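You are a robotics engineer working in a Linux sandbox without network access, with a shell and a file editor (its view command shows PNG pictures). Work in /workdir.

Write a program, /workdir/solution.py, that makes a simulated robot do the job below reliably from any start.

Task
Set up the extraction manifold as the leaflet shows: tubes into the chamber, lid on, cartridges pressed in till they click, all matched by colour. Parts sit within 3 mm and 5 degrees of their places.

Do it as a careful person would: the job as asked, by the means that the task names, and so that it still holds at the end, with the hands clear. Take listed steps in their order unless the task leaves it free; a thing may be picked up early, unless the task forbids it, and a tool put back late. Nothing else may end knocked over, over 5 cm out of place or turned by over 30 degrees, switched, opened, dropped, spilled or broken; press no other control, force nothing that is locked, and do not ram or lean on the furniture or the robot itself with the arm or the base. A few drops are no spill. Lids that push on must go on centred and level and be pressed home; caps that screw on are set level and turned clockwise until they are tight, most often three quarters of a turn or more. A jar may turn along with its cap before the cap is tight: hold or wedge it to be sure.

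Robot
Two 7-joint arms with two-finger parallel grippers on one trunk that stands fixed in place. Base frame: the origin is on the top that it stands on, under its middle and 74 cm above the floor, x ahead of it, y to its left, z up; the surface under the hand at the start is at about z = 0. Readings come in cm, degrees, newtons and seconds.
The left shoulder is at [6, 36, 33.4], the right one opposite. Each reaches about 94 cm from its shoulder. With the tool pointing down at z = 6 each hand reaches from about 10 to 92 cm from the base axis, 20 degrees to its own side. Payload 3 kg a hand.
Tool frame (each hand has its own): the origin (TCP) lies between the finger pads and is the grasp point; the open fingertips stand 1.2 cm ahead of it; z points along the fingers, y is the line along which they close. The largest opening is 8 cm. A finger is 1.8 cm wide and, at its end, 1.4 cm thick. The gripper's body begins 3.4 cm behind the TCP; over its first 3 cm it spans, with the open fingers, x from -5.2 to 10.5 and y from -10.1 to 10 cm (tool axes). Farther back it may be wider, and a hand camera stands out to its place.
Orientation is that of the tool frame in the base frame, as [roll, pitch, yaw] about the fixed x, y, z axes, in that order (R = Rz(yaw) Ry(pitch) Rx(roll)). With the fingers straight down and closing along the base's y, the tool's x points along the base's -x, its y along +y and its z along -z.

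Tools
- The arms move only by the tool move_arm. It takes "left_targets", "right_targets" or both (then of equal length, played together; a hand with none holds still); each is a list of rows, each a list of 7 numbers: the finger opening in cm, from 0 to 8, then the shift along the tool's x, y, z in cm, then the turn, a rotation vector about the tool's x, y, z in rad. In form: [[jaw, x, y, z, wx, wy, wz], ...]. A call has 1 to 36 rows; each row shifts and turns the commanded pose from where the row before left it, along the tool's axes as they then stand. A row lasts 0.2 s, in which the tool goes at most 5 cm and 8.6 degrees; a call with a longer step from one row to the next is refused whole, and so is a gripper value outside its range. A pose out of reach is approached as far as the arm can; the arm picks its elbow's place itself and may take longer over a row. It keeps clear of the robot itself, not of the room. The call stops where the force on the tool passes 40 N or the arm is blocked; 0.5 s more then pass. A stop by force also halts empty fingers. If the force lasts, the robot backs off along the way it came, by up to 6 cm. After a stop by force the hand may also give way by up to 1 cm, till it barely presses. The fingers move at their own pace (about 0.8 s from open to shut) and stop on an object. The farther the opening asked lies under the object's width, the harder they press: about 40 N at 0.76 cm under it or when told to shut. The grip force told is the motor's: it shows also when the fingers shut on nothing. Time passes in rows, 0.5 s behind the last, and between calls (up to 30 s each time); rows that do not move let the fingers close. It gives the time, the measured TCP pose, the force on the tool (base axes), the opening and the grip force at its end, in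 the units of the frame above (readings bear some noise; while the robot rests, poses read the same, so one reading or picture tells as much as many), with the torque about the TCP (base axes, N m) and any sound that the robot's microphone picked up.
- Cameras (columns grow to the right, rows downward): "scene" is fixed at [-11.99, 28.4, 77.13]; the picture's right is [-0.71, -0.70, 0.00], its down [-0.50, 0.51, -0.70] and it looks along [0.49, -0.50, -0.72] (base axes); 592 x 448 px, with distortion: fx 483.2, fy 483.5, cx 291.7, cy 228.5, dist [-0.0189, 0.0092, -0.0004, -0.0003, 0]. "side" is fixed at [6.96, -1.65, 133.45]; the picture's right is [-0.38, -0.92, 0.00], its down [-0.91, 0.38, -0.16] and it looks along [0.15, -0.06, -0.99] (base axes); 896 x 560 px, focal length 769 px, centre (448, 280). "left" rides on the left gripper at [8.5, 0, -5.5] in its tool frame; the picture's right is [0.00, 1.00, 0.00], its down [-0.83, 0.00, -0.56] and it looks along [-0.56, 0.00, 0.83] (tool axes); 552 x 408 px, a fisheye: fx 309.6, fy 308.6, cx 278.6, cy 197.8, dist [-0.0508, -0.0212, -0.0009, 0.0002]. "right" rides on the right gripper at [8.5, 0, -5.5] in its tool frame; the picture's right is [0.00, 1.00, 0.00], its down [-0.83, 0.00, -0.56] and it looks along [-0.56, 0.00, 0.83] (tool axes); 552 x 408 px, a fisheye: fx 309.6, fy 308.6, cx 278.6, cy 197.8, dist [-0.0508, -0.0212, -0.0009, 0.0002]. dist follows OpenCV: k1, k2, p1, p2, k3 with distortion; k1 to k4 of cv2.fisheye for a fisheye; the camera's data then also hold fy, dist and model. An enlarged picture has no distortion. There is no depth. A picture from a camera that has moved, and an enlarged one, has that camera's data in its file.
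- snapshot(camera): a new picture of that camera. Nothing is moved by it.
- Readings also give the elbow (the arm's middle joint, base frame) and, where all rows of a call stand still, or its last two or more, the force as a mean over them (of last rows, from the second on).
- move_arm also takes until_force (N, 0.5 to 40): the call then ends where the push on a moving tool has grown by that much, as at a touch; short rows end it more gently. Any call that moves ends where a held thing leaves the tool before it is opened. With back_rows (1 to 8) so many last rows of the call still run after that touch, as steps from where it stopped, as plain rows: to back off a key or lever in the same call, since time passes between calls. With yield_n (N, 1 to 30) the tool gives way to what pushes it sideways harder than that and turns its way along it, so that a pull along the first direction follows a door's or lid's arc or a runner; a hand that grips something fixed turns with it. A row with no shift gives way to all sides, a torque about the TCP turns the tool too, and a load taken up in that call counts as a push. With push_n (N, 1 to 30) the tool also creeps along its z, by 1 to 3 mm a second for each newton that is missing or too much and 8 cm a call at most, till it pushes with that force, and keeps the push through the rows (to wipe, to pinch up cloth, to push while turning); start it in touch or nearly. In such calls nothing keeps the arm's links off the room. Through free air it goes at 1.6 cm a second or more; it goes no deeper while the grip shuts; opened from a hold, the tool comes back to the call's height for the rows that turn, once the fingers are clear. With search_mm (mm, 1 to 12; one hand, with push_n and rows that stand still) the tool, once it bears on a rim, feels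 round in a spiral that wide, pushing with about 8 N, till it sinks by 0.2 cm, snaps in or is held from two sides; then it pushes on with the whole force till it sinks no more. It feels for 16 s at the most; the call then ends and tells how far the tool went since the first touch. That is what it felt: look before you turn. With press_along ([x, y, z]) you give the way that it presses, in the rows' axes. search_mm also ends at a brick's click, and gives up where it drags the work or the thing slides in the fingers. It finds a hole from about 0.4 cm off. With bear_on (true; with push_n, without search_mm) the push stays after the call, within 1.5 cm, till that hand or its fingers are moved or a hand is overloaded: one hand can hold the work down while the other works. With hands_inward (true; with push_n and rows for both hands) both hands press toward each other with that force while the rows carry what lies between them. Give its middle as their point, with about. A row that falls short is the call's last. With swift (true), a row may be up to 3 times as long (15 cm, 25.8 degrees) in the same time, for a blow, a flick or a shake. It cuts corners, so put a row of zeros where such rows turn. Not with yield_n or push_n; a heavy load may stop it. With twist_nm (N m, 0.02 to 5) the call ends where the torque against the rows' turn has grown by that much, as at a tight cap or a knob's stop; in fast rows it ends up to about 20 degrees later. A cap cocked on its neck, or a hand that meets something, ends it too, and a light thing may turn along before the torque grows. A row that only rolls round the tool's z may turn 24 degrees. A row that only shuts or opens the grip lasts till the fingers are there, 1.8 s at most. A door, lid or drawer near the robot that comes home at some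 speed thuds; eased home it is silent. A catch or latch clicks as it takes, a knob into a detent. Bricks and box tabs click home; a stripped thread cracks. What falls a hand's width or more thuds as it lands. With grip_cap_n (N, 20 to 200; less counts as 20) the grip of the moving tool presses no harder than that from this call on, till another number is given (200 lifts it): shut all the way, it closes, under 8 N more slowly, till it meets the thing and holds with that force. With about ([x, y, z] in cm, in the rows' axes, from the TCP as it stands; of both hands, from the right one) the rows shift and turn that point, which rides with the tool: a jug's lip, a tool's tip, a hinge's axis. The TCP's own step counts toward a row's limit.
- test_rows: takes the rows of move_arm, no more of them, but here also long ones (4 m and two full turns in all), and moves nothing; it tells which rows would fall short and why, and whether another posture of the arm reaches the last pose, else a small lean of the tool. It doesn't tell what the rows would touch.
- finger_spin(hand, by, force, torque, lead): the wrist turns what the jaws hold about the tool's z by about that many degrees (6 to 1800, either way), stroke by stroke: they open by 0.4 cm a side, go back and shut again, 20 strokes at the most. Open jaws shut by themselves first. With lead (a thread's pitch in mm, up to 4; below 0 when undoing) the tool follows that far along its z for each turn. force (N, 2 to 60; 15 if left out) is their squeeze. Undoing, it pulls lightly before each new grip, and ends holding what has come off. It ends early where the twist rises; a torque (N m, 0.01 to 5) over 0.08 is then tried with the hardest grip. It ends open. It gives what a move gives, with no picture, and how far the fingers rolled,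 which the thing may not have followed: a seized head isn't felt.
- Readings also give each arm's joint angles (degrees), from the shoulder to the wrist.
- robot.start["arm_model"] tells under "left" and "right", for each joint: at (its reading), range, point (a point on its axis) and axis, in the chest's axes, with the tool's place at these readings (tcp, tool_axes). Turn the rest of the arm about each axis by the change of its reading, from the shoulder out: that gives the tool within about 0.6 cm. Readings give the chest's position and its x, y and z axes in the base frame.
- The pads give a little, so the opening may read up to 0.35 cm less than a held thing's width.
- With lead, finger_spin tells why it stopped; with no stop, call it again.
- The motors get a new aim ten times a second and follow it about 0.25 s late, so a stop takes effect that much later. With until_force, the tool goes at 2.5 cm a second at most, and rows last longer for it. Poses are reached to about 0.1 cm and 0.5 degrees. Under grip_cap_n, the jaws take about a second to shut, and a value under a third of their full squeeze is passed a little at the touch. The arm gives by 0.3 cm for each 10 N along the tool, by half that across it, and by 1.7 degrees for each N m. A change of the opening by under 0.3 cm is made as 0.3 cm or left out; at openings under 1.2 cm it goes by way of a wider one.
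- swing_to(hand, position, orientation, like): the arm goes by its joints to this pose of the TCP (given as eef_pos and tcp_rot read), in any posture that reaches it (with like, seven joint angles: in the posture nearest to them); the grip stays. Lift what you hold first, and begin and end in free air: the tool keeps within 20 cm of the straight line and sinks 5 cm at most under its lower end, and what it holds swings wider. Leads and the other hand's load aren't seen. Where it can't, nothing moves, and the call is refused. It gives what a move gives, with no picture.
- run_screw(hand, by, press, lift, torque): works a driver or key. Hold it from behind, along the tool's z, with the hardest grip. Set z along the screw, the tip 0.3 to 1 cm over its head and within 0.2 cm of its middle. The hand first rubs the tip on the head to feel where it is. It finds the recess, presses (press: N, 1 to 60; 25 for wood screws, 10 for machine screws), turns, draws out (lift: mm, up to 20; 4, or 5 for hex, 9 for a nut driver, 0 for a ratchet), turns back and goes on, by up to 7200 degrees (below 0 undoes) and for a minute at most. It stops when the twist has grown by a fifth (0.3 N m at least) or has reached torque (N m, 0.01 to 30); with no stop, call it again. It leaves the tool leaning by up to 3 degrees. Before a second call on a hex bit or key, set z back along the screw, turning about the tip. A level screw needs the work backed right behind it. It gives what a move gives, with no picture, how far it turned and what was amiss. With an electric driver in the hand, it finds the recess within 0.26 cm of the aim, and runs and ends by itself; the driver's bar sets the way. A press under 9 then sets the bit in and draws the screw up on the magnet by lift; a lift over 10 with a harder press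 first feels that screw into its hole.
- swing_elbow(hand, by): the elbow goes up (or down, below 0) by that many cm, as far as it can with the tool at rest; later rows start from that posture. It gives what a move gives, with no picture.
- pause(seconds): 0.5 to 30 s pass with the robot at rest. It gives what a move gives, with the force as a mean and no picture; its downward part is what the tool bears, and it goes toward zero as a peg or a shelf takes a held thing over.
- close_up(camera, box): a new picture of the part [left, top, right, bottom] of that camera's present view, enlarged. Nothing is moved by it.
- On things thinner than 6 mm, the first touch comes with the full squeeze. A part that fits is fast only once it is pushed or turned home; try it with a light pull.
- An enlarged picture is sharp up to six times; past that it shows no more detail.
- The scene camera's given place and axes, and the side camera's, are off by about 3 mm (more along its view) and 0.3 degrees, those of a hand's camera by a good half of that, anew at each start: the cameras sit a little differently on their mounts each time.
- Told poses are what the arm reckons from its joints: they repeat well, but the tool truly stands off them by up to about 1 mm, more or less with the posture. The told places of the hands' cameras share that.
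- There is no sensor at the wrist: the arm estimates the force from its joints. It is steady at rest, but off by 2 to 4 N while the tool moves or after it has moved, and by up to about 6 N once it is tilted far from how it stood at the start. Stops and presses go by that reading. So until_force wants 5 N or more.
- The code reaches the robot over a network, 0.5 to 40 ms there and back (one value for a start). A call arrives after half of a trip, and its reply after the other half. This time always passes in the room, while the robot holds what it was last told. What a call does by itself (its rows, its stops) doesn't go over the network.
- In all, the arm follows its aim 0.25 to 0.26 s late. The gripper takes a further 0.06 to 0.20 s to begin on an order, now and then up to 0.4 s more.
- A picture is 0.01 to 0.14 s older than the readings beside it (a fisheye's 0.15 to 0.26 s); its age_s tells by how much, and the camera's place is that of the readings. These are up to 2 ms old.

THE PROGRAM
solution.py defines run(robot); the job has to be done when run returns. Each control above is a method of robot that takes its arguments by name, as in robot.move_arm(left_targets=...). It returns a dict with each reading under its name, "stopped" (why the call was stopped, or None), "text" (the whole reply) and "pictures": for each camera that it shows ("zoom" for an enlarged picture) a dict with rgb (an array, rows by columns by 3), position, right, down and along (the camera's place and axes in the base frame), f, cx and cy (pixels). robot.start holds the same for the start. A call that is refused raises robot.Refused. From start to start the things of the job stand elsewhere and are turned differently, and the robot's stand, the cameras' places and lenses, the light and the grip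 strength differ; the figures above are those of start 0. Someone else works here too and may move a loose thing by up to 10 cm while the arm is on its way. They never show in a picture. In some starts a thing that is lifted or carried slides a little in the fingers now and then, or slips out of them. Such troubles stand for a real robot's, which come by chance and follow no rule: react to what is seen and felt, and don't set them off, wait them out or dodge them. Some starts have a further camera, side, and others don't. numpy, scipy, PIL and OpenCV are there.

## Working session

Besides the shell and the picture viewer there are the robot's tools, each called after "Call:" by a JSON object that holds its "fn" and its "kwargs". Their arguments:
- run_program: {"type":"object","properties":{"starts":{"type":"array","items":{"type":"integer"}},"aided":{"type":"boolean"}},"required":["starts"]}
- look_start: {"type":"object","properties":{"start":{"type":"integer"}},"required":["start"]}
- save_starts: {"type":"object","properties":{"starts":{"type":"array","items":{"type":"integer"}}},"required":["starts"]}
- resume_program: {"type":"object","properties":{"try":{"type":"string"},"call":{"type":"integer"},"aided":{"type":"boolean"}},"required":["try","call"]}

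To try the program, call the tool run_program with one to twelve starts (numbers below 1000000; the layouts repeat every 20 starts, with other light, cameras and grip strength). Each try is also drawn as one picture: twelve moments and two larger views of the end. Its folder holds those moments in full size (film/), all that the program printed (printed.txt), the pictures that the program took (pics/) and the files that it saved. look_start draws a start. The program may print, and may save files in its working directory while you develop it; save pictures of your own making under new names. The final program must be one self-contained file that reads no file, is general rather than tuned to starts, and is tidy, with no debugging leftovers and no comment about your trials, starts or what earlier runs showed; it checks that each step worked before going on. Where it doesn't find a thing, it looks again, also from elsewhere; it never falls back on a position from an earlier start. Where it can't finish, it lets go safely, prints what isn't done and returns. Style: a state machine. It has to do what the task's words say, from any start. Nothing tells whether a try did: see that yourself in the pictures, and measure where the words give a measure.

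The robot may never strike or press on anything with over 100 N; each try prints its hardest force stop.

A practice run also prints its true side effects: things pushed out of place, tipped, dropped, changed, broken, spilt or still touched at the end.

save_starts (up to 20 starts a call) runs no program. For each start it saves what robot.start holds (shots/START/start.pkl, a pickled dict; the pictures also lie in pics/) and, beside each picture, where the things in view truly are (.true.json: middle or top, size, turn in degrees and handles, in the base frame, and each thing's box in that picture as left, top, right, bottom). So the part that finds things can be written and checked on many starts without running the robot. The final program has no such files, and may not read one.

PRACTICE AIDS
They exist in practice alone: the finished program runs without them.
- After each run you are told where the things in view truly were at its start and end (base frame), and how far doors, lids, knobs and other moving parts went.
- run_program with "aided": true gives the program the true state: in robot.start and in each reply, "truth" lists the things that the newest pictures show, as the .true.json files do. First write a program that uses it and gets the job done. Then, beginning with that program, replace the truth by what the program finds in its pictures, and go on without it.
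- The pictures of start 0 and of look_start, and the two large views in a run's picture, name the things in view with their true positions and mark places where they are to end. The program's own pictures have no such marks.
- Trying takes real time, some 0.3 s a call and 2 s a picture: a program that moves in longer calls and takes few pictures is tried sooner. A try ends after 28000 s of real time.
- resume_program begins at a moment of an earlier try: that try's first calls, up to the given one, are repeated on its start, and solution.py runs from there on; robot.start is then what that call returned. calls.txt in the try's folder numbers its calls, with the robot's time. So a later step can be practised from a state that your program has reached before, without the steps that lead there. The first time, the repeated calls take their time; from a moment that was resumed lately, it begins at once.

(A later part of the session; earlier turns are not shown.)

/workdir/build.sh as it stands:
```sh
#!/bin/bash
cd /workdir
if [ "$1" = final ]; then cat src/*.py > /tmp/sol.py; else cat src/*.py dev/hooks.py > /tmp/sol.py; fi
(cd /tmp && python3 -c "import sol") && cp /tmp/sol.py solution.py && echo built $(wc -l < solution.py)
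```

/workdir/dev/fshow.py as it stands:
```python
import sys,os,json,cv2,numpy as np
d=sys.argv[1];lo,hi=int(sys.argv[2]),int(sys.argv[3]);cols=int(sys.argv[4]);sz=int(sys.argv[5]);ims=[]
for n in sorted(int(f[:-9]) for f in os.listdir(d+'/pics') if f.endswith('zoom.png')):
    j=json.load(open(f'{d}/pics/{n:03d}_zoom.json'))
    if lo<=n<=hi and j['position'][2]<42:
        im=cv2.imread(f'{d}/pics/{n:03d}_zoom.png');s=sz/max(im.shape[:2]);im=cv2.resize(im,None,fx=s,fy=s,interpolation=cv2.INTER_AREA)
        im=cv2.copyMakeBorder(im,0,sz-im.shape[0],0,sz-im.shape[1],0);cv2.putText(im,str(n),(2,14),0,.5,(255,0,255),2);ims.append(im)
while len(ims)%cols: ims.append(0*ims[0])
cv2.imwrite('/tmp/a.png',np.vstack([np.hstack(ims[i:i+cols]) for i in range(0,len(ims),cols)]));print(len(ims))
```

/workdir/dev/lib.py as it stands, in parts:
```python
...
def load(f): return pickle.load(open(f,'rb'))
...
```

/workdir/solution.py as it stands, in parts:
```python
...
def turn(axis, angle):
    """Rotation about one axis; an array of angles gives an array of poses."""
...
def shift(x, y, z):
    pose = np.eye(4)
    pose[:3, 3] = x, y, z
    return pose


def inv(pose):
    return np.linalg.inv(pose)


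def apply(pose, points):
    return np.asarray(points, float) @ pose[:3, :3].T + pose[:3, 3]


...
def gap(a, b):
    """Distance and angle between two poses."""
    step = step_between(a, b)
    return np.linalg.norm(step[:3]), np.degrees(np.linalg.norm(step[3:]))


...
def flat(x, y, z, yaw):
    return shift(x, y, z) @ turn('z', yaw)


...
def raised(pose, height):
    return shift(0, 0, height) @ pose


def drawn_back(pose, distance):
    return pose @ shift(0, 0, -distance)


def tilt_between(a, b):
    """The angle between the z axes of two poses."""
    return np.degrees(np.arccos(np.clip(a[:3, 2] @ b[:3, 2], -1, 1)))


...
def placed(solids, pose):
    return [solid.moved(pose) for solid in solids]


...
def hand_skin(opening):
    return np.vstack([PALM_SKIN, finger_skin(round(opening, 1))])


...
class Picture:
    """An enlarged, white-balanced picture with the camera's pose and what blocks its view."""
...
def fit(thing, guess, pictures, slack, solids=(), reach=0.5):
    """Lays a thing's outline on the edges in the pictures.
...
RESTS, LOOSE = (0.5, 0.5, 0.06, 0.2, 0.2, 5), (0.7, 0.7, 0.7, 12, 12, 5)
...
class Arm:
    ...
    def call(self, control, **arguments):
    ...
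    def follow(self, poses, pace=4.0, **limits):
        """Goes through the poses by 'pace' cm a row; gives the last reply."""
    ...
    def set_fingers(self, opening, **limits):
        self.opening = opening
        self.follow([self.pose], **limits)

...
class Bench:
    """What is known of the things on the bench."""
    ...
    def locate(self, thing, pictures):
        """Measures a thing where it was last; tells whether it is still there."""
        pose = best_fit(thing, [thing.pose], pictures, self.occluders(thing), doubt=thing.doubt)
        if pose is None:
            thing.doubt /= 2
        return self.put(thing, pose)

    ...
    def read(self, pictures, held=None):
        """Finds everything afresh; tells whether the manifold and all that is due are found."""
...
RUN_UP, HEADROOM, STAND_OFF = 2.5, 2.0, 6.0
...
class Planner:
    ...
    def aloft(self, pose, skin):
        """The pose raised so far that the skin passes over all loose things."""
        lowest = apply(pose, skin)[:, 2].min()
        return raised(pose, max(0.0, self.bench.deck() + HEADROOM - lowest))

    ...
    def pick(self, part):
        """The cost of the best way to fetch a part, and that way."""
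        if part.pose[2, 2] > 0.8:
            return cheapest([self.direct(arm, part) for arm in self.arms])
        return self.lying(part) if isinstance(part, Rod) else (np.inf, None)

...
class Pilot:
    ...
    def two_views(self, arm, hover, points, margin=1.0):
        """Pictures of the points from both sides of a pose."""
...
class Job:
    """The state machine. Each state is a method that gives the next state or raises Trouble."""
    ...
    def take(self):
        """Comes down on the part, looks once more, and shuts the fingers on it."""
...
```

```bash
cd /workdir && cat src/i_plans.py src/j_pilot.py
```

```text
# --------------------------------------------------------------------------- planning

LEANS = (0, 10, -10, 20, -20, 30, -30, -40)
RUN_UP, HEADROOM, STAND_OFF = 2.5, 2.0, 6.0
REGRIP_COST, SKEW_COST = 7.0, 9.0
SKEWS = (20, 3.6, (1.0, 2.1, 3.2, 4.3, 5.4)), (40, 4.8, (1.7, 2.7, 3.7, 4.7)), (55, 6.6, (2.6, 3.8))

Pick = collections.namedtuple('Pick', 'arm part grip opening width regrip')


def cheapest(options, surcharge=lambda option: 0):
    """The cheapest of the (cost, option) pairs, once the options' surcharges are added."""
    best = np.inf, None
    for cost, option in sorted(options, key=lambda pair: pair[0]):
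        if cost >= best[0]:
            break
        cost += surcharge(option)
        if cost < best[0]:
            best = cost, option
    return best


def crowding(skins, poses, solids, daring=0.0):
    """A cost that grows as the skins, at these poses, come near to the solids.

    Daring counts as so much more room; for any skin but the palm's, a third of it.
    """
    rooms = {}
    for skin, pose in itertools.product(skins, poses):
        points, more = apply(pose, skin), daring if skin is PALM_SKIN else daring / 3
        for solid in near(solids, points, 1.0):
            rooms[solid] = min(rooms.get(solid, 1.0), solid.distance(points).min() + more)
            if rooms[solid] < 0.05:
                return np.inf
    return sum(0.4 / room - 0.4 for room in rooms.values())


def leaning(lean):
    return (lean / 16) ** 2


def from_the_top(grip):
    return grip[2, 2] < -0.7


def upright_grips(part):
    """Cost and grip of the ways to hold a part from the top, at all leans of the hand."""
    return [(cost + leaning(lean), grip) for lean in LEANS for cost, grip in part.top_grips(lean)]


def lying_grips(rod):
    """Cost, grip, opening and width of the ways to take a lying rod from above."""
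    above = np.degrees(np.arctan2(-rod.pose[2, 1], -rod.pose[2, 0]))
    for roll, side, back in itertools.product(range(-30, 31, 10), (1, -1), (0.5, 0.65, 0.8)):
        spun = turn('z', above + roll + 90 - 90 * side)
        cost = leaning(roll) + 20 * (back - 0.5) ** 2
        for depth, tilt, opening in itertools.product(
                (1.2, 1.8, 2.4, 3.0, 3.7, 4.2, 4.8, 5.4, 5.9), (75, 90, 105), (2.8, 2.3)):
            grip = drawn_back(spun @ pointing_down((0, 0, -depth), 0, side * tilt), back)
            more = leaning(tilt - 90) / 2 + min(1.0, (depth - 4.6) ** 2 / 2) + 2 * (2.8 - opening)
            yield cost + more, grip, opening, rod.WIDTH
        endways = spun @ pointing_down((0, 0, -rod.LENGTH / 2), 0, side * 90) @ turn('z', 90)
        yield cost + 3, drawn_back(endways, back), 8.0, rod.LENGTH


def skewed_grips(rod, obstacles):
    """Likewise for a rod in a tight place: the pads come down askew and swing it round."""
    for (skew, opening, depths), way in itertools.product(SKEWS, (1, -1)):
        for point in (apply(rod.pose, [0, 0, -depth]) for depth in depths):
            swung = flat(*point, way * skew) @ shift(*-point) @ rod.pose
            if clearance(apply(raised(swung, 1.0), rod.skin), obstacles) < 0:
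                continue
            for side, lean in itertools.product((90, -90), (0, 15, -15, 30, -30, -45)):
                tool = pointing_down(point + 0.6 * UP, yaw_of(swung @ turn('y', side)), lean)
                cost = SKEW_COST + leaning(skew / 2) + leaning(lean / 2)
                yield cost, inv(rod.pose) @ tool, opening, rod.WIDTH


class Planner:
    """Chooses which hand takes a part and how, and how it is handed over and put in."""

    def __init__(self, bench, arms):
        self.bench, self.arms = bench, arms
        self.shunned = []
        self.daring = 0.0

    def shun(self, arm, tool):
        """Notes a pose that went badly, so that others are preferred."""
        self.shunned.append((arm, tool))

    def dare(self):
        """Allows a tighter way to a part that has none; the slow approach ends at a touch."""
        self.daring = min(0.8, self.daring + 0.27)

    def other(self, arm):
        return self.arms[1 - self.arms.index(arm)]

    def aloft(self, pose, skin):
        """The pose raised so far that the skin passes over all loose things."""
        lowest = apply(pose, skin)[:, 2].min()
        return raised(pose, max(0.0, self.bench.deck() + HEADROOM - lowest))

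    def strain(self, arm, tool, lift):
        """How awkward it is to reach a pose from that far above."""
        posture, strain = arm.kinematics.solve(tool)
        if posture is not None:
            housing = arm.kinematics.chain(posture)[2]
            strain += crowding([WRIST_SKIN], [housing], self.bench.bodies())
        for height in (lift / 2, lift):
            if strain < np.inf:
                strain = max(strain, arm.kinematics.solve(raised(tool, height))[1])
        for other, pose in self.shunned:
            if other is arm and np.hypot(*(pose - tool)[:2, 3]) < 3:
                strain += 1 + 1.5 * (tilt_between(pose, tool) < 6) + 3 * (gap(pose, tool)[1] < 20)
        return strain

    def taking(self, pick, obstacles):
        """The cost of bringing the hand to a part, shutting it and lifting."""
        tool = pick.part.pose @ pick.grip
        start = drawn_back(tool, RUN_UP)
        way_in = [tool, drawn_back(tool, RUN_UP / 2), *(raised(start, z) for z in (0, 3, 7))]
        cost = crowding([finger_skin(pick.opening), PALM_SKIN], way_in, obstacles, self.daring)
        if cost < np.inf:
            cost += crowding([finger_skin(pick.width)], [tool, raised(tool, 2)], obstacles,
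                             self.daring) / 3
        if cost < np.inf:
            cost += self.strain(pick.arm, tool, self.bench.deck() + HEADROOM + 7 - tool[2, 3])
        return cost

    def placing(self, arm, part, held):
        """The cost of putting a held part in, and the best spin of it about its own axis."""
        seat = self.bench.seat(part)
        obstacles = self.bench.obstacles(part)
        lift = self.bench.deck() + HEADROOM - apply(seat, part.skin)[:, 2].min()

        def surcharge(spin):
            tool = seat @ turn('z', spin) @ inv(held)
            cost = crowding([finger_skin(part.OPEN_TO_LEAVE), PALM_SKIN],
                            [raised(tool, z) for z in (-part.SINK, 1, 3)], obstacles)
            along_the_row = unit(tool[:2, 0]) @ seat[:2, 0]
            cost += 4 * along_the_row ** 4 * isinstance(part, Cartridge)
            return cost + self.strain(arm, tool, lift) if cost < np.inf else cost

        def detour(spin):
            return gap(arm.pose, seat @ turn('z', spin) @ inv(held))[1] / 200 * (arm.part is part)

        return cheapest([(detour(spin), spin) for spin in part.SPINS], surcharge)

    def direct(self, arm, part):
        """The best way for one hand to take a part from the top and put it in."""
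        best, obstacles = (np.inf, None), self.bench.obstacles(part)
        for cost, grip in upright_grips(part):
            if cost < best[0]:
                cost += 0.3 * arm.parked + self.placing(arm, part, inv(grip))[0]
                picks = [(cost + more, Pick(arm, part, turn('z', spin) @ grip, opening, part.WIDTH,
                                            False))
                         for more, opening in ((0, part.OPEN_TO_TAKE), (5, part.OPEN_TO_LEAVE))
                         for spin in part.SPINS]
                picks = [pair for pair in picks if pair[0] < best[0]]
                best = cheapest([best, cheapest(picks, lambda pick: self.taking(pick, obstacles))])
        return best

    def receiving(self, arm, rod):
        """The cost and the grip with which a hand best takes a rod over and puts it in."""
        return cheapest(upright_grips(rod), lambda grip: self.placing(arm, rod, inv(grip))[0])

    def meeting(self, giver, rod, held, grip):
        """The cost of handing a rod over, and the giver's and the taker's poses for it."""
        taker = self.other(giver)
        giving_hand = PALM + finger_solids(rod.WIDTH)
        offsets = [held @ turn('z', spin) @ grip for spin in range(0, 360, 30)]
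        offsets = [(crowding([finger_skin(rod.OPEN_TO_TAKE), finger_skin(rod.WIDTH), PALM_SKIN],
                             [offset, drawn_back(offset, RUN_UP)], giving_hand), offset)
                   for offset in offsets]
        if min(cost for cost, _ in offsets) == np.inf:
            return np.inf, None
        height, side = self.bench.deck() + HEADROOM + 7, np.sign(held[0, 2])
        options = []
        for x, y, yaw, slant in itertools.product((27, 35), (-9, 0, 9), (-30, 0, 30), (30, 45, 60)):
            giving = pointing_down((x, y, height), yaw + 90 * side * giver.side, -side * slant)
            options.append((self.openness(giver, giving), giving))
        meetings = []
        for cost, giving in sorted(options, key=lambda pair: pair[0])[:8]:
            cost, taking = cheapest([(cost + more, giving @ offset) for more, offset in offsets],
                                    lambda pose: self.openness(taker, pose))
            meetings.append((cost, (giving, taking)))
        return cheapest(meetings)

    def openness(self, arm, tool):
        """The strain of working at a pose in free air; endless where things are near."""
        poses = tool, drawn_back(tool, STAND_OFF)
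        strain = max(arm.kinematics.solve(pose)[1] for pose in poses)
        points = np.vstack([apply(pose, PALM_SKIN) for pose in poses])
        clear = strain < np.inf and clearance(points, self.bench.obstacles()) > HEADROOM
        return strain if clear else np.inf

    def lying(self, rod):
        """The best way to take a lying rod: to hand it over, or else to regrip it elsewhere."""
        obstacles = near(self.bench.obstacles(rod), rod.pose[None, :3, 3], 22)
        receiving = {arm: self.receiving(self.other(arm), rod) for arm in self.arms}

        @functools.cache
        def onward(arm, depth, tilt):
            cost, grip = receiving[arm]
            held = inv(drawn_back(pointing_down((0, 0, -depth), 0, tilt), 0.6))
            return cost + self.meeting(arm, rod, held, grip)[0] if cost < np.inf else cost

        def surcharge(pick):
            cost = self.taking(pick, obstacles)
            if cost == np.inf or pick.regrip:
                return cost
            mouth = inv(pick.grip)[:3, 2]
            tilt = np.degrees(np.arctan2(-mouth[0], -mouth[2]))
            return cost + onward(pick.arm, round(-pick.grip[2, 3] * 2) / 2, round(tilt))

        options, grips = [], [*lying_grips(rod), *skewed_grips(rod, obstacles)]
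        for (cost, grip, opening, width), arm in itertools.product(grips, self.arms):
            options.append((cost + REGRIP_COST, Pick(arm, rod, grip, opening, width, True)))
            if opening < rod.OPEN_TO_TAKE and grip[2, 3] < -3.3:
                options.append((cost, Pick(arm, rod, grip, opening, width, False)))
        return cheapest(options, surcharge)

    def pick(self, part):
        """The cost of the best way to fetch a part, and that way."""
        if part.pose[2, 2] > 0.8:
            return cheapest([self.direct(arm, part) for arm in self.arms])
        return self.lying(part) if isinstance(part, Rod) else (np.inf, None)

    def viewpoint(self, part):
        """A hand and a pose from which a part's seat is seen well, across the row."""
        seat, skin = self.bench.seat(part), hand_skin(8.0)
        options = []
        for arm, side, off in itertools.product(self.arms, (90, -90), (0, 20, -20, 40, -40)):
            pose = self.aloft(pointing_down(seat[:3, 3], yaw_of(seat) + side + off), skin)
            cost = leaning(off / 2) + 3 * arm.parked + gap(arm.pose, pose)[1] / 120
            cost += crowding([skin], [pose], self.bench.leaflet.body())
            options.append((cost + arm.kinematics.solve(pose)[1], (arm, pose)))
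        return cheapest(options)[1]

    def clear_spot(self, arm):
        """A tool pose at which the held part touches the bench, with room to take it anew."""
        attitude, skin = np.eye(4), arm.skin()
        if from_the_top(inv(arm.held)):
            attitude[:3, :3] = arm.held[:3, :3].T
        else:
            attitude[:3, :3] = Rotation.align_vectors(
                [[1, 0, 0], UP], [arm.held[:3, 2], -UP], [1000, 1])[0].as_matrix()
            anew = pointing_down(apply(attitude @ arm.held, [0, 0, -4.6]) + 0.6 * UP)
            skin = np.vstack([skin, apply(inv(attitude) @ anew, hand_skin(arm.part.OPEN_TO_TAKE))])
        height = -apply(attitude, arm.skin())[:, 2].min()
        obstacles = self.bench.obstacles(arm.part)[1:]
        places = np.array(list(itertools.product(range(18, 43, 2), range(-42, 43, 2))))
        order = np.argsort(np.linalg.norm(places - arm.pose[:2, 3], axis=1) + abs(places[:, 1]) / 2)
        for room in (2.0, 1.0):
            for x, y in places[order]:
                if clearance(np.array([x, y, 0.5]), obstacles, 5) < room + 1.5:
                    continue
                for tool in (flat(x, y, height, yaw) @ attitude for yaw in range(0, 360, 30)):
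                    if (clearance(apply(tool, skin), obstacles) > room
                            and self.strain(arm, tool, self.bench.deck() + HEADROOM) < 2):
                        return tool
        return None


# --------------------------------------------------------------------------- travelling

SURVEY_WINDOW = [130, 0, 426, 290]
SURVEY_ROUNDS = [(34, 90), (24, 65), (41, 110)]


class Pilot:
    """Takes the hands from place to place, over the things on the bench."""

    def __init__(self, bench, planner):
        self.bench, self.planner = bench, planner

    def rise(self, arm):
        above = self.planner.aloft(arm.pose, arm.skin())
        if not arm.is_at(above, 0.5):
            arm.follow([above], 1.5)

    def sweep(self, arm, goal, posture):
        """Follows the straight line between two postures, raised wherever it is too low."""
        skin, change = arm.skin(), posture - arm.joints
        tall = self.bench.leaflet.body() + self.planner.other(arm).body()
        distance, angle = gap(arm.pose, goal)
        far = distance > 13 or angle > 20 or abs(change[6]) > 90
        count = int(np.abs(change).max() / 6) + 2 if far else 2
        path = []
        for pose in arm.kinematics.chain(np.linspace(arm.joints, posture, count))[0][1:-1]:
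            pose = self.planner.aloft(pose, skin)
            lifts = (z for z in range(25) if clearance(apply(raised(pose, z), skin), tall) > 1)
            path.append(raised(pose, next(lifts, 0)))
        for poses in (path + [goal], [goal]):
            if arm.follow(poses, 4.0 if arm.part is None else 3.0)['stopped']:
                raise Trouble(f'the {arm.hand} arm was stopped on its way')
            if arm.is_at(goal):
                break
        sag = arm.kinematics.chain(posture)[1][2] - arm.kinematics.chain(arm.joints)[1][2]
        if sag > 6:
            with contextlib.suppress(Refusal):
                arm.call('swing_elbow', hand=arm.hand, by=float(sag))

    def park(self, arm):
        if not arm.parked:
            self.rise(arm)
            rest = arm.kinematics.chain(RESTING)[0]
            self.sweep(arm, rest, RESTING)
            if np.abs(arm.joints - RESTING).max() > 12 and arm.pose[2, 3] > 45:
                with contextlib.suppress(Refusal):
                    arm.swing(rest, RESTING)
            arm.parked = True

    def travel(self, arm, goal, opening=None, alone=True, within=0.4):
        """Takes a hand to a pose in free air, with the other out of the way unless it is needed."""
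        if alone:
            self.park(self.planner.other(arm))
        self.rise(arm)
        if opening is not None and arm.part is None:
            arm.opening = opening
        posture = arm.kinematics.solve(goal, arm.joints)[0]
        if posture is not None:
            self.sweep(arm, goal, posture)
            if not arm.is_at(goal, within):
                arm.follow([goal])
            if not arm.is_at(goal, within) and alone:
                arm.follow([raised(arm.pose, 10)])
                with contextlib.suppress(Refusal):
                    arm.swing(raised(goal, 10), posture)
                    arm.follow([goal])
        if not arm.is_at(goal, within):
            raise OutOfReach(arm, goal)

    def two_views(self, arm, hover, points, margin=1.0):
        """Pictures of the points from both sides of a pose."""
        pictures, skin = [], hand_skin(8.0)
        for side in (1, -1):
            steps = [self.planner.aloft(hover @ shift(0, side * y, -2), skin) for y in (5, 3, 1)]
            free = (pose for pose in steps if arm.kinematics.solve(pose)[1] < 4
                    and clearance(apply(pose, skin), FIXTURES + self.bench.leaflet.body()) > 1)
            try:
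                self.travel(arm, next(free, hover), 8.0, within=5.0)
            except OutOfReach:
                self.travel(arm, hover, 8.0, within=3.0)
            pictures.append(arm.look(points, margin))
        return pictures

    def overview(self, arm, x, yaw):
        """Pictures of the bench from a row of places across it."""
        shots = []
        for y in (46, 26, 6, -14):
            pose = pointing_down((x, arm.side * y, 38), -arm.side * yaw)
            if arm.kinematics.solve(pose)[1] < 3:
                self.travel(arm, pose, 8.0, within=3.0)
                if not arm.calibrated and arm.part is None:
                    arm.calibrate()
                shots.append((arm.zoom(SURVEY_WINDOW), arm.pose))
        if arm.gains is None:
            pixels = np.vstack([data['rgb'].reshape(-1, 3)[::7] for data, _ in shots])
            arm.gains = 140 / np.median(pixels, 0)
        pictures = [arm.develop(*shot) for shot in shots]
        for picture, (_, tool) in zip(pictures, shots if arm.part is not None else ()):
            picture.blockers += placed(arm.part.solids, tool @ arm.held)
        return pictures
```

```bash
cd /workdir && export OMP_NUM_THREADS=1 OPENBLAS_NUM_THREADS=1 && cat > dev/t_tilt2.py <<'EOF'
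import sys,json,cv2,numpy as np
sys.path.insert(0,'/workdir')
from solution import *
d='runs/047_start203'
b=Bench(); lid=b.lid; c=b.cartridges[0]
for n,h in ((484,4),(488,1.35),(496,0.4),(499,0.1),(507,0)):
    j=json.load(open(f'{d}/pics/{n}_zoom.json'))
    j['rgb']=cv2.imread(f'{d}/pics/{n}_zoom.png')[...,::-1]
    pose=shift(*j['position']);pose[:3,:3]=np.transpose([j[a] for a in('right','down','along')])
    pics=[Picture(j,pose,1.0)]
    lid.pose=flat(27.1,5.8,9,-151.5)
    lid.pose,share,hits=fit(lid,lid.pose,pics,RESTS)
    seat=b.seat(c)
    best=max((fit(c,raised(seat,h+dz)@shift(*c.FOOT)@turn('x',ax)@turn('y',ay)@inv(shift(*c.FOOT)),pics,(0.1,0.1,0.3,3,3,1)) for dz in (0,0.4) for ax in(-4,0,4) for ay in (-4,0,4)),key=lambda f:f[1])
    p=best[0]
    print(n,np.round(j['position'],2),'lid',round(share,2),'axis',p[:3,2].round(3),'tilt',round(tilt_between(p,seat),1),round(best[1],2),'foot',(apply(inv(seat)@p,c.FOOT)-c.FOOT).round(2))
EOF
python3 dev/t_tilt2.py; python3 dev/fshow.py runs/047_start203 484 507 5 380
```

```text
484 [14.68  5.16 33.79] lid 0.6 axis [-0.077  0.051  0.996] tilt 5.3 0.17 foot [0.19 0.11 4.13]
488 [14.81  5.04 25.92] lid 0.54 axis [-0.002  0.001  1.   ] tilt 0.1 0.74 foot [-0.03  0.05  1.26]
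496 [14.69  5.08 25.15] lid 0.54 axis [-0.056  0.021  0.998] tilt 3.5 0.69 foot [0.02 0.02 0.74]
499 [14.64  5.06 24.62] lid 0.51 axis [-0.106  0.035  0.994] tilt 6.4 0.73 foot [-0.1   0.1   0.28]
507 [14.53  5.27 25.47] lid 0.42 axis [-0.11   0.032  0.993] tilt 6.6 0.8 foot [-0.11  0.1   0.08]
5
```

View /tmp/a.png

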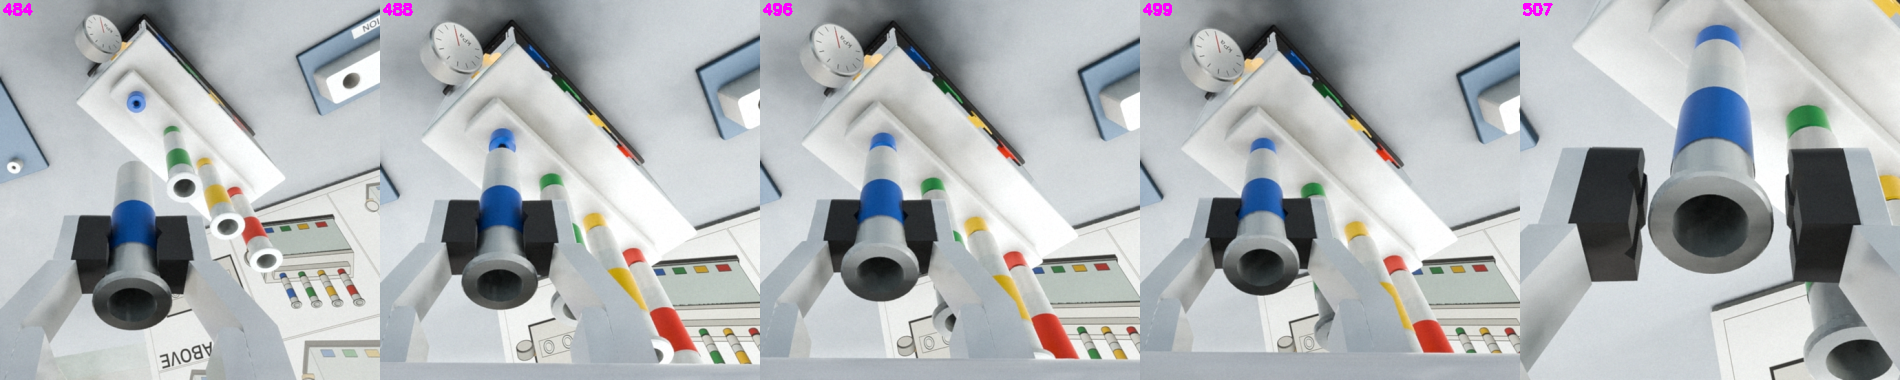

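```bash
cd /workdir && export OMP_NUM_THREADS=1 OPENBLAS_NUM_THREADS=1 && cat >> dev/t_tilt2.py <<'EOF'
    mount=shift(8.5,0,-5.5);mount[:3,:3]=np.transpose([[0,1,0],[-0.829,0,-0.559],[-0.559,0,0.829]])
    tool=pose@inv(mount)
    h=inv(tool)@p
    print('    tool',tool[:3,3].round(2),'z',tool[:3,2].round(3),'x',tool[:3,0].round(2),'held',h[:3,3].round(2),h[:3,2].round(3), 'lid',lid.pose[:3,3].round(2))
EOF
python3 dev/t_tilt2.py; grep -h -B12 -A14 "== PRESS" runs/043_start17[0-1]/log.txt | cut -c1-190 | head -90
```

```text
484 [14.68  5.16 33.79] lid 0.6 axis [-0.077  0.051  0.996] tilt 5.3 0.17 foot [0.19 0.11 4.13]
    tool [21.81  2.99 26.93] z [-0.165  0.039 -0.986] x [-0.95  0.28  0.17] held [ 0.06 -0.06  3.84] [ 0.256  0.017 -0.966] lid [27.05  5.78  9.  ]
488 [14.81  5.04 25.92] lid 0.54 axis [-0.002  0.001  1.   ] tilt 0.1 0.74 foot [-0.03  0.05  1.26]
    tool [21.78  2.95 18.88] z [-0.186  0.049 -0.981] x [-0.94  0.28  0.19] held [ 0.28 -0.1  -1.42] [ 0.195 -0.005 -0.981] lid [26.99  5.73  9.02]
496 [14.69  5.08 25.15] lid 0.54 axis [-0.056  0.021  0.998] tilt 3.5 0.69 foot [0.02 0.02 0.74]
    tool [21.78  2.94 18.24] z [-0.17   0.042 -0.985] x [-0.94  0.28  0.18] held [ 0.76 -0.08 -1.44] [ 0.234 -0.003 -0.972] lid [26.98  5.73  9.02]
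499 [14.64  5.06 24.62] lid 0.51 axis [-0.106  0.035  0.994] tilt 6.4 0.73 foot [-0.1   0.1   0.28]
    tool [21.72  2.92 17.71] z [-0.171  0.043 -0.985] x [-0.94  0.28  0.18] held [ 0.96 -0.09 -1.45] [ 0.285 -0.004 -0.958] lid [26.95  5.69  9.02]
507 [14.53  5.27 25.47] lid 0.42 axis [-0.11   0.032  0.993] tilt 6.6 0.8 foot [-0.11  0.1   0.08]
    tool [21.61  3.04 18.58] z [-0.169  0.041 -0.985] x [-0.94  0.29  0.17] held [ 0.64 -0.17 -0.4 ] [ 0.285 -0.012 -0.958] lid [26.95  5.73  9.  ]
  fit316 blue cartridge p[241] share 0.77 hits 61 moved 0.00/0.0 [34.48 -0.09 20.29|z 0.003 -0.005 1.00|yaw 177.7] 
  inhand x -0.01 z +0.05 turned 0.3
  fit317 lid p[241] share 0.92 hits 117 moved 0.08/0.1 [34.23 -6.10 8.94|z 0.001 -0.001 1.00|yaw 87.6] 
== FEEL blue cartridge #241 real 541
   #242 t376 l  n3  [34.4  -0.53 19.09] F [-0.2, -0.5, -0.8] w 1.44   
  height 1.59
   #243 t380 l  n27 {'until_force': 10} [34.41 -0.53 18.38] F [-0.2, -0.9, 1.4] w 1.44  stopped in row 15 (left hand): the force on the tool changed by as much as was asked; the commanded po
  height 0.88
   #244 t381 l  n3  [34.45 -0.11 18.63] F [-0.9, -1.4, -0.2] w 1.44   
  height 1.13
   #245 t384 l  n21 {'until_force': 10} [34.48 -0.14 18.  ] F [-0.1, -1.1, 1.2] w 1.44  stopped in row 16 (left hand): the force on the tool changed by as much as was asked; the commanded po
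  height 0.50
== PRESS blue cartridge #245 real 560
  height 0.50
  fit318 blue cartridge p[247] share 0.78 hits 60 moved 0.00/0.0 [34.46 -0.14 19.49|z 0.028 -0.002 1.00|yaw 177.7] 
  inhand x -0.03 z +0.04 turned 1.0
  fit319 lid p[247] share 0.89 hits 109 moved 0.06/0.2 [34.22 -6.12 8.94|z 0.001 -0.000 1.00|yaw 87.4] 
  height 0.50
  height 0.50
   #248 t390 l  n22 {'until_force': 20} [34.48 -0.14 17.5 ] F [1.2, -0.5, 1.9] w 1.44  stopped in row 19 (left hand): the force on the tool changed by as much as was asked; the commanded pos
== PRESS blue cartridge #248 real 573
  height 0.00
== LET_GO blue cartridge #248 real 573
   #249 t392 l  n1  [34.41 -0.12 17.48] F [1.3, -0.6, 0.2] w 1.84   
   #250 t392 l  n1  [34.42  0.   17.14] F [1.0, -1.2, 0.7] w 1.84   
   #251 t393 l  n1  [34.41 -0.05 17.15] F [1.1, -1.1, 0.5] w 2.83   
== WITHDRAW blue cartridge #251 real 576
  height 0.00
   #252 t395 l  n3 {'until_force': 9} [34.42 -0.05 18.64] F [0.2, -1.0, -1.2] w 2.83   
  fit320 blue cartridge p[254] share 0.79 hits 75 moved 0.19/1.6 [34.42 -0.12 18.97|z 0.028 -0.002 1.00|yaw 87.4] 
   #255 t397 l  n5 {'until_force': 9} [34.48 -0.05 20.86] F [-1.1, -0.1, -1.3] w 2.83   
== CHECK blue cartridge #255 real 579
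   #256 t398 l  n2  [34.43 -0.05 22.39] F [0.2, -1.0, -1.6] w 2.83   
   #257 t400 l  n2  [34.24 -5.17 24.19] F [0.4, 0.8, -0.7] w 7.96   
  POSTURE want [  59.   -1.   -4.  135.   -0.   47. -127.] got [  26.   -2.   29.  135.    0.   47. -127.] [34.27 -5.12 24.25|z -0.000 0.000 -1.00|yaw -2.6] off 0.1/0
--
   #286 t443 l  n3  [34.34 -7.77 19.13] F [-0.4, -0.7, 0.3] w 1.5   
  height 1.58
   #287 t447 l  n27 {'until_force': 10} [34.3  -7.78 18.42] F [-0.3, 0.2, 1.2] w 1.5  stopped in row 17 (left hand): the force on the tool changed by as much as was asked; the commanded pose
  height 0.87
   #288 t448 l  n3  [34.16 -8.15 18.64] F [0.7, 1.0, 0.4] w 1.5   
  height 1.09
   #289 t451 l  n20 {'until_force': 10} [34.14 -8.18 18.3 ] F [0.4, -0.2, -1.7] w 1.45  stopped in row 11 (left hand): the force on the tool changed by as much as was asked; the commanded po
  height 0.75
   #290 t452 l  n3  [34.16 -8.21 18.63] F [-0.3, -0.3, -1.8] w 1.45   
  height 1.08
   #291 t455 l  n20 {'until_force': 10} [34.13 -8.16 18.04] F [-0.4, 1.1, 1.8] w 1.45  stopped in row 14 (left hand): the force on the tool changed by as much as was asked; the commanded pos
  height 0.49
== PRESS yellow cartridge #291 real 649
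  height 0.49
  fit333 yellow cartridge p[293] share 0.80 hits 62 moved 0.00/0.0 [34.13 -8.16 19.49|z -0.031 0.013 1.00|yaw -17.2] 
  inhand x -0.01 z +0.00 turned 2.4
  fit334 lid p[293] share 0.96 hits 102 moved 0.11/0.0 [34.24 -6.20 8.92|z -0.001 0.000 1.00|yaw 87.6] 
  height 0.52
  height 0.52
   #294 t462 l  n22 {'until_force': 20} [34.16 -8.25 17.5 ] F [-0.7, 1.2, 3.3] w 1.45  stopped in row 21 (left hand): the force on the tool changed by as much as was asked; the commanded pos
== PRESS yellow cartridge #294 real 664
  height -0.02
== LET_GO yellow cartridge #294 real 664
   #295 t463 l  n1  [34.16 -8.25 17.49] F [-0.5, 0.8, 2.3] w 1.84   
   #296 t464 l  n1  [34.17 -8.24 17.22] F [-0.1, 0.5, 2.4] w 1.84   
   #297 t464 l  n1  [34.17 -8.24 17.22] F [-0.1, 0.6, 2.5] w 2.85   
== WITHDRAW yellow cartridge #297 real 666
  height -0.02
   #298 t466 l  n3 {'until_force': 9} [34.17 -8.17 18.56] F [0.2, 0.0, -1.4] w 2.85   
  fit335 yellow cartridge p[300] share 0.86 hits 81 moved 0.16/0.9 [34.08 -8.22 18.98|z -0.016 0.004 1.00|yaw 87.6] 
   #301 t468 l  n5 {'until_force': 9} [34.15 -8.23 20.86] F [0.5, 0.0, -1.3] w 2.85   
== CHECK yellow cartridge #301 real 669
   #302 t469 l  n2  [34.18 -8.28 22.4 ] F [-0.2, 1.2, -0.3] w 2.85   
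   #303 t470 l  n3  [34.31 -3.16 24.29] F [-1.0, -0.8, -1.1] w 8.0   
   #306 t473 l  n3  [ 33.99 -13.18  24.23] F [0.1, 0.3, 0.2] w 8.0   
--
   #335 t512 l  n3  [ 34.26 -11.97  19.11] F [-1.5, -0.9, 0.2] w 1.56   
  height 1.58
   #336 t516 l  n27 {'until_force': 10} [ 34.29 -11.97  18.33] F [-0.4, -0.7, 1.5] w 1.56  stopped in row 18 (left hand): the force on the tool changed by as much as was asked; the commanded
  height 0.80
   #337 t517 l  n3  [ 33.93 -12.15  18.61] F [0.6, -0.7, -0.3] w 1.56   
  height 1.08
   #338 t520 l  n20 {'until_force': 10} [ 33.95 -12.19  18.33] F [0.1, -1.1, 1.1] w 1.56  stopped in row 11 (left hand): the force on the tool changed by as much as was asked; the commanded 
  height 0.80
   #339 t521 l  n3  [ 33.93 -12.18  18.6 ] F [0.3, -0.6, -1.0] w 1.56   
  height 1.07
   #340 t524 l  n20 {'until_force': 10} [ 33.93 -12.2   18.03] F [-0.3, -0.2, 1.9] w 1.51  stopped in row 14 (left hand): the force on the tool changed by as much as was asked; the commanded
  height 0.50
== PRESS red cartridge #340 real 744
  height 0.50
  fit352 red cartridge p[342] share 0.82 hits 66 moved 0.00/0.0 [33.46 -11.70 19.55|z -0.078 0.081 0.99|yaw -47.4] 
  inhand x +0.71 z -0.06 turned 6.7
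  fit353 lid p[342] share 0.95 hits 78 moved 0.09/0.0 [34.21 -6.20 8.94|z -0.001 -0.000 1.00|yaw 87.6] 
  height 0.56
```

```bash
cd /workdir && cat > dev/x_tilt.py <<'EOF'

def _resume(robot):
    import pickle
    old = pickle.load(open('/workdir/shots/0/start.pkl', 'rb'))
    robot.start.setdefault('pictures', {})
    for h in ('left', 'right'):
        robot.start['pictures'][h] = robot.snapshot(camera=h)['pictures'][h]
    if 'arm_model' not in robot.start: robot.start['arm_model'] = old['arm_model']
    job = Job(robot); b = job.bench
    b.chamber.pose = flat(27.1, 5.8, 0, -151.3); b.lid.pose = b.seat(b.lid)
    for p in b.tubes + [b.lid] + b.cartridges:
        p.pose = b.seat(p); b.done.add(p); b.placed.add(p)
    return job

def run(robot):
    job = _resume(robot); b = job.bench
    for a in job.arms: a.gains = np.ones(3)
    part = job.part = b.cartridges[0]
    b.done.remove(part)
    def truth(tag):
        r = robot.snapshot(camera=job.arm.hand)
        for t in r.get('truth') or []:
            if 'lid' in t['name'] or 'chamber' in t['name'] or ('cartridge' in t['name'] and t['centre'][0] < 23):
                print('   ', tag, t['name'], t['centre'], t['yaw'], t['tilt'])
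    job.pick = job.planner.pick(part)[1]; arm = job.arm = job.pick.arm
    job.attempt = 1
    hover = job.planner.aloft(drawn_back(part.pose @ job.pick.grip, RUN_UP), hand_skin(8.0))
    job.pictures = job.pilot.two_views(arm, hover, apply(part.pose, part.skin), 1.5)
    b.locate(part, job.pictures); print(part.pose.round(2))
    job.take(); truth('taken')
    port = apply(b.seat(part), part.FOOT)
    for axis, ang in (('y', 3), ('y', 3), ('y', -6), ('x', 6), ('x', -6)):
        goal = shift(*port) @ arm.pose @ np.eye(4)
        R = np.eye(4); R[:3, :3] = Rotation.from_rotvec(np.radians(ang) * arm.pose[:3, {'x': 0, 'y': 1}[axis]]).as_matrix()
        goal = shift(*port) @ R @ shift(*-port) @ arm.pose
        r = arm.follow([goal, goal, goal], 0.15)
        print(axis, ang, 'F', r[arm.hand + '_ft_force'], r['stopped'], r.get('heard'), 'off', gap(arm.pose, goal))
        truth('held')
        arm.set_fingers(2.6); arm.part = None; arm.call('pause', seconds=1.0)
        truth('free')
        arm.set_fingers(0.0)
        truth('again')
    arm.set_fingers(2.8)
EOF
cat src/*.py dev/x_tilt.py > solution.py && python3 -c "import ast;ast.parse(open('solution.py').read())" && echo ok
```

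```text
ok
```

Call:
{"fn": "resume_program", "kwargs": {"try": "047_start203", "call": 467, "aided": true}}

```text
start 203: the program ran to its end; ended at 873 s after 55 calls; force stops 0; side effects: none; picture: runs/049_start203/film.png
truly, at the start (base frame, cm): manifold chamber middle [25.6, 4.9, 4.8], turned -151.0 degrees; collection tube middle [25.1, 36.1, 4.6], turned -75.0 degrees; collection tube middle [26.2, 31.8, 4.6], turned -75.0 degrees; collection tube middle [27.4, 27.6, 4.6], turned -75.0 degrees; collection tube middle [28.6, 23.4, 4.6], turned -75.0 degrees; manifold lid middle [22.8, -21.9, 2.6], turned -86.0 degrees; extraction cartridge middle [29.4, -8.4, 0.9], turned 85.0 degrees; extraction cartridge middle [29.5, -19.2, 4.7], turned -86.0 degrees; extraction cartridge middle [29.8, -23.6, 4.7], turned -86.0 degrees; extraction cartridge middle [31.7, -30.2, 1.6], turned -95.0 degrees; manifold leaflet middle [54.2, 16.3, 13.3], turned -81.0 degrees; label tape roll middle [59.0, 54.0, 1.0], turned -90.0 degrees; collection tube holder middle [26.8, 29.7, 1.7], turned -75.0 degrees; cartridge holder middle [24.4, -21.8, 1.0], turned -86.0 degrees
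truly, at the end (base frame, cm): manifold chamber middle [25.6, 4.9, 4.8], turned -151.0 degrees; manifold lid middle [27.2, 5.8, 10.8], turned -151.0 degrees; extraction cartridge middle [21.8, 3.0, 15.4], turned 6.0 degrees; extraction cartridge middle [25.4, 4.9, 15.4], turned 115.0 degrees; extraction cartridge middle [28.9, 6.8, 15.4], turned -100.0 degrees; extraction cartridge middle [32.4, 8.7, 15.4], turned 85.0 degrees; cartridge holder middle [24.4, -21.8, 1.0], turned -86.0 degrees; collection tube holder middle [26.8, 29.7, 1.7], turned -75.0 degrees; manifold leaflet middle [54.2, 16.3, 13.3], turned -81.0 degrees
ee extraction cartridge [21.7, 2.9, 15.4] 6.0 3
    again manifold chamber [25.6, 4.9, 4.8] -151.0 0
    again manifold lid [27.1, 5.8, 10.8] -152.0 0
    again extraction cartridge [21.7, 2.9, 15.4] 6.0 3
y 3 F [1.6, -1.3, -1.3] None None off (np.float64(0.08273571728522947), np.float64(0.21216480050478373))
    held manifold chamber [25.6, 4.9, 4.8] -151.0 0
    held manifold lid [27.0, 5.8, 10.8] -151.0 0
    held extraction cartridge [21.5, 2.7, 15.4] 6.0 6
    free manifold chamber [25.6, 4.9, 4.8] -151.0 0
    free manifold lid [27.0, 5.8, 10.8] -151.0 0
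    free extraction cartridge [21.5, 2.7, 15.4] 6.0 6
    again manifold chamber [25.6, 4.9, 4.8] -151.0 0
    again manifold lid [27.0, 5.8, 10.8] -151.0 0
    again extraction cartridge [21.5, 2.7, 15.4] 6.0 6
y -6 F [0.6, -2.5, -1.9] None None off (np.float64(0.03564521127789491), np.float64(0.2813522317850205))
    held manifold chamber [25.6, 4.9, 4.8] -151.0 0
    held manifold lid [27.1, 5.8, 10.8] -151.0 0
    held extraction cartridge [21.8, 3.0, 15.4] 6.0 2
    free manifold chamber [25.6, 4.9, 4.8] -151.0 0
    free manifold lid [27.1, 5.8, 10.8] -151.0 0
    free extraction cartridge [21.8, 3.0, 15.4] 6.0 2
    again manifold chamber [25.6, 4.9, 4.8] -151.0 0
    again manifold lid [27.1, 5.8, 10.8] -151.0 0
    again extraction cartridge [21.8, 3.0, 15.4] 6.0 2
x 6 F [1.0, -1.0, -2.6] None None off (np.float64(0.03851896867853102), np.float64(0.24487766449527748))
    held manifold chamber [25.6, 4.9, 4.8] -151.0 0
    held manifold lid [27.1, 5.8, 10.8] -151.0 0
    held extraction cartridge [22.1, 2.7, 15.4] 6.0 5
    free manifold chamber [25.6, 4.9, 4.8] -151.0 0
    free manifold lid [27.1, 5.8, 10.8] -151.0 0
    free extraction cartridge [22.1, 2.7, 15.4] 6.0 5
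    again manifold chamber [25.6, 4.9, 4.8] -151.0 0
    again manifold lid [27.1, 5.8, 10.8] -151.0 0
    again extraction cartridge [22.1, 2.7, 15.4] 6.0 5
x -6 F [-0.3, -1.5, -1.2] None None off (np.float64(0.09522266773394969), np.float64(0.33174133243608855))
    held manifold chamber [25.6, 4.9, 4.8] -151.0 0
    held manifold lid [27.2, 5.8, 10.8] -151.0 0
    held extraction cartridge [21.9, 3.0, 15.4] 6.0 1
    free manifold chamber [25.6, 4.9, 4.8] -151.0 0
    free manifold lid [27.2, 5.8, 10.8] -151.0 0
    free extraction cartridge [21.9, 3.0, 15.4] 6.0 1
    again manifold chamber [25.6, 4.9, 4.8] -151.0 0
    again manifold lid [27.2, 5.8, 10.8] -151.0 0
    again extraction cartridge [21.8, 3.0, 15.4] 6.0 2
```

```bash
cd /workdir && export OMP_NUM_THREADS=1 OPENBLAS_NUM_THREADS=1 && ./build.sh final && sed -n 1,40p dev/t_read.py; ls runs | cut -d_ -f1 | uniq -c | tail -16; ls runs/043_start170 | head -20
```

```text
built 1987
import sys;sys.path.insert(0,'/workdir/dev')
from t_twin import *
import time
def one(d):
    s=int(d.split('start')[1])%20;P=first_survey(d);b=Bench();t=time.time();ok=b.read(P);o=[]
    for th in b.things:
        if th is b.leaflet: continue
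        T=S[s][th.name][0]
        if th.pose is None: o.append(th.name+' NONE')
        else:
            e=np.linalg.norm(apply(T,th.MIDDLE)-apply(th.pose,th.MIDDLE));a=tilt_between(T,th.pose)
            if e>1.0 or a>25: o.append(f'{th.name} {e:.1f}/{a:.0f}')
    if o or not ok: print(d[-12:],ok,o,flush=True)
    return time.time()-t
if __name__=='__main__':
    from multiprocessing import Pool
    D=[d for a in sys.argv[1:] for d in sorted(glob.glob(f'/workdir/runs/{a}*')) if os.path.exists(d+'/fits.pkl')]
    T=Pool(2).map(one,D,1);print(len(T),np.percentile(T,[0,50,100]))
      1 034
      2 035
      4 036
     12 037
     12 038
      1 039
      1 040
      4 041
     12 042
     12 043
     12 044
      1 045
      1 046
     12 047
      1 048
      1 049
calls.txt
film
film.png
fits.pkl
log.txt
p10.pkl
p106.pkl
p109.pkl
p11.pkl
p112.pkl
p115.pkl
p12.pkl
p120.pkl
p128.pkl
p132.pkl
p139.pkl
p142.pkl
p145.pkl
p148.pkl
p15.pkl
```

```bash
cd /workdir && export OMP_NUM_THREADS=1 OPENBLAS_NUM_THREADS=1 && sed -n 1,40p dev/t_twin.py; grep -n "def load\|def pic" dev/*.py | head
```

```text
import sys;sys.path.insert(0,'/workdir/dev')
from lib import *
import re
S=load('/tmp/survey2.pkl')
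def first_survey(d):
    m=re.search(r'  read \[([\d, ]+)\]',open(d+'/log.txt').read())
    return [rpic(d,int(n)) for n in m[1].split(',')]
def one(d):
    s=int(d.split('start')[1])%20
    try: P=first_survey(d)
    except Exception as e: return []
    b=Bench();out=[]
    b.lid.pose=S[s]['lid'][0];b.chamber.pose=S[s]['chamber'][0]
    for t,c in zip(b.tubes,b.cartridges):
        for true in (t,c):
            T=S[s][true.name][0];band=apply(T,true.MIDDLE);row=[d[-12:],true.name,T[2,2]>.7]
            for model in (t,c):
                best=(0,0,0)
                G=[shift(*T[:2,3],model.STORED)] if T[2,2]>.7 else [T@shift(0,0,true.MIDDLE[2]-model.MIDDLE[2])]
                G+=model.mistakable(G[0])
                for g in G:
                    g,slack=model.settle(g);so=b.occluders(model)
                    p,sh,h=fit(model,g,P,slack,so)
                    if sh>.6*model.SHARE and gap(g,p)[0]>.25: p,sh,h=fit(model,p,P,slack,so)
                    best=max(best,(sh,h,p[2,3]))
                row+=list(best)
            out.append(row)
    return out
if __name__=='__main__':
    from multiprocessing import Pool
    D=[d for d in sorted(glob.glob('/workdir/runs/0[34]*_start*')) if os.path.exists(d+'/fits.pkl') and d.split('/')[-1][:3] in ('030','031','037','038','042')]
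    R=sum(Pool(2).map(one,D,1),[]);pickle.dump(R,open('/tmp/twin.pkl','wb'))
    for kind in ('tube','cartridge'):
        for up in (True,False):
            X=[r for r in R if kind in r[1] and r[2]==up]
            if not X: continue
            A=np.array([r[3:] for r in X]);pc=lambda v:np.percentile(v,[0,2,10,50,90,98,100]).round(2)
            print(kind,'standing' if up else 'lying',len(X));print('  tube share',pc(A[:,0]),'z',pc(A[:,2]));print('  cart share',pc(A[:,3]),'z',pc(A[:,5]));print('  tube/cart',pc(A[:,0]/(A[:,3]+1e-3)))
dev/final_v1.py:1438:    def pick(self, part):
dev/final_v1.py:1633:    def loaded(self):
dev/grid.py:4:def load(f): return pickle.load(open(f,'rb'))
dev/lib.py:6:def load(f): return pickle.load(open(f,'rb'))
dev/lib.py:26:def pic(s,n):
```

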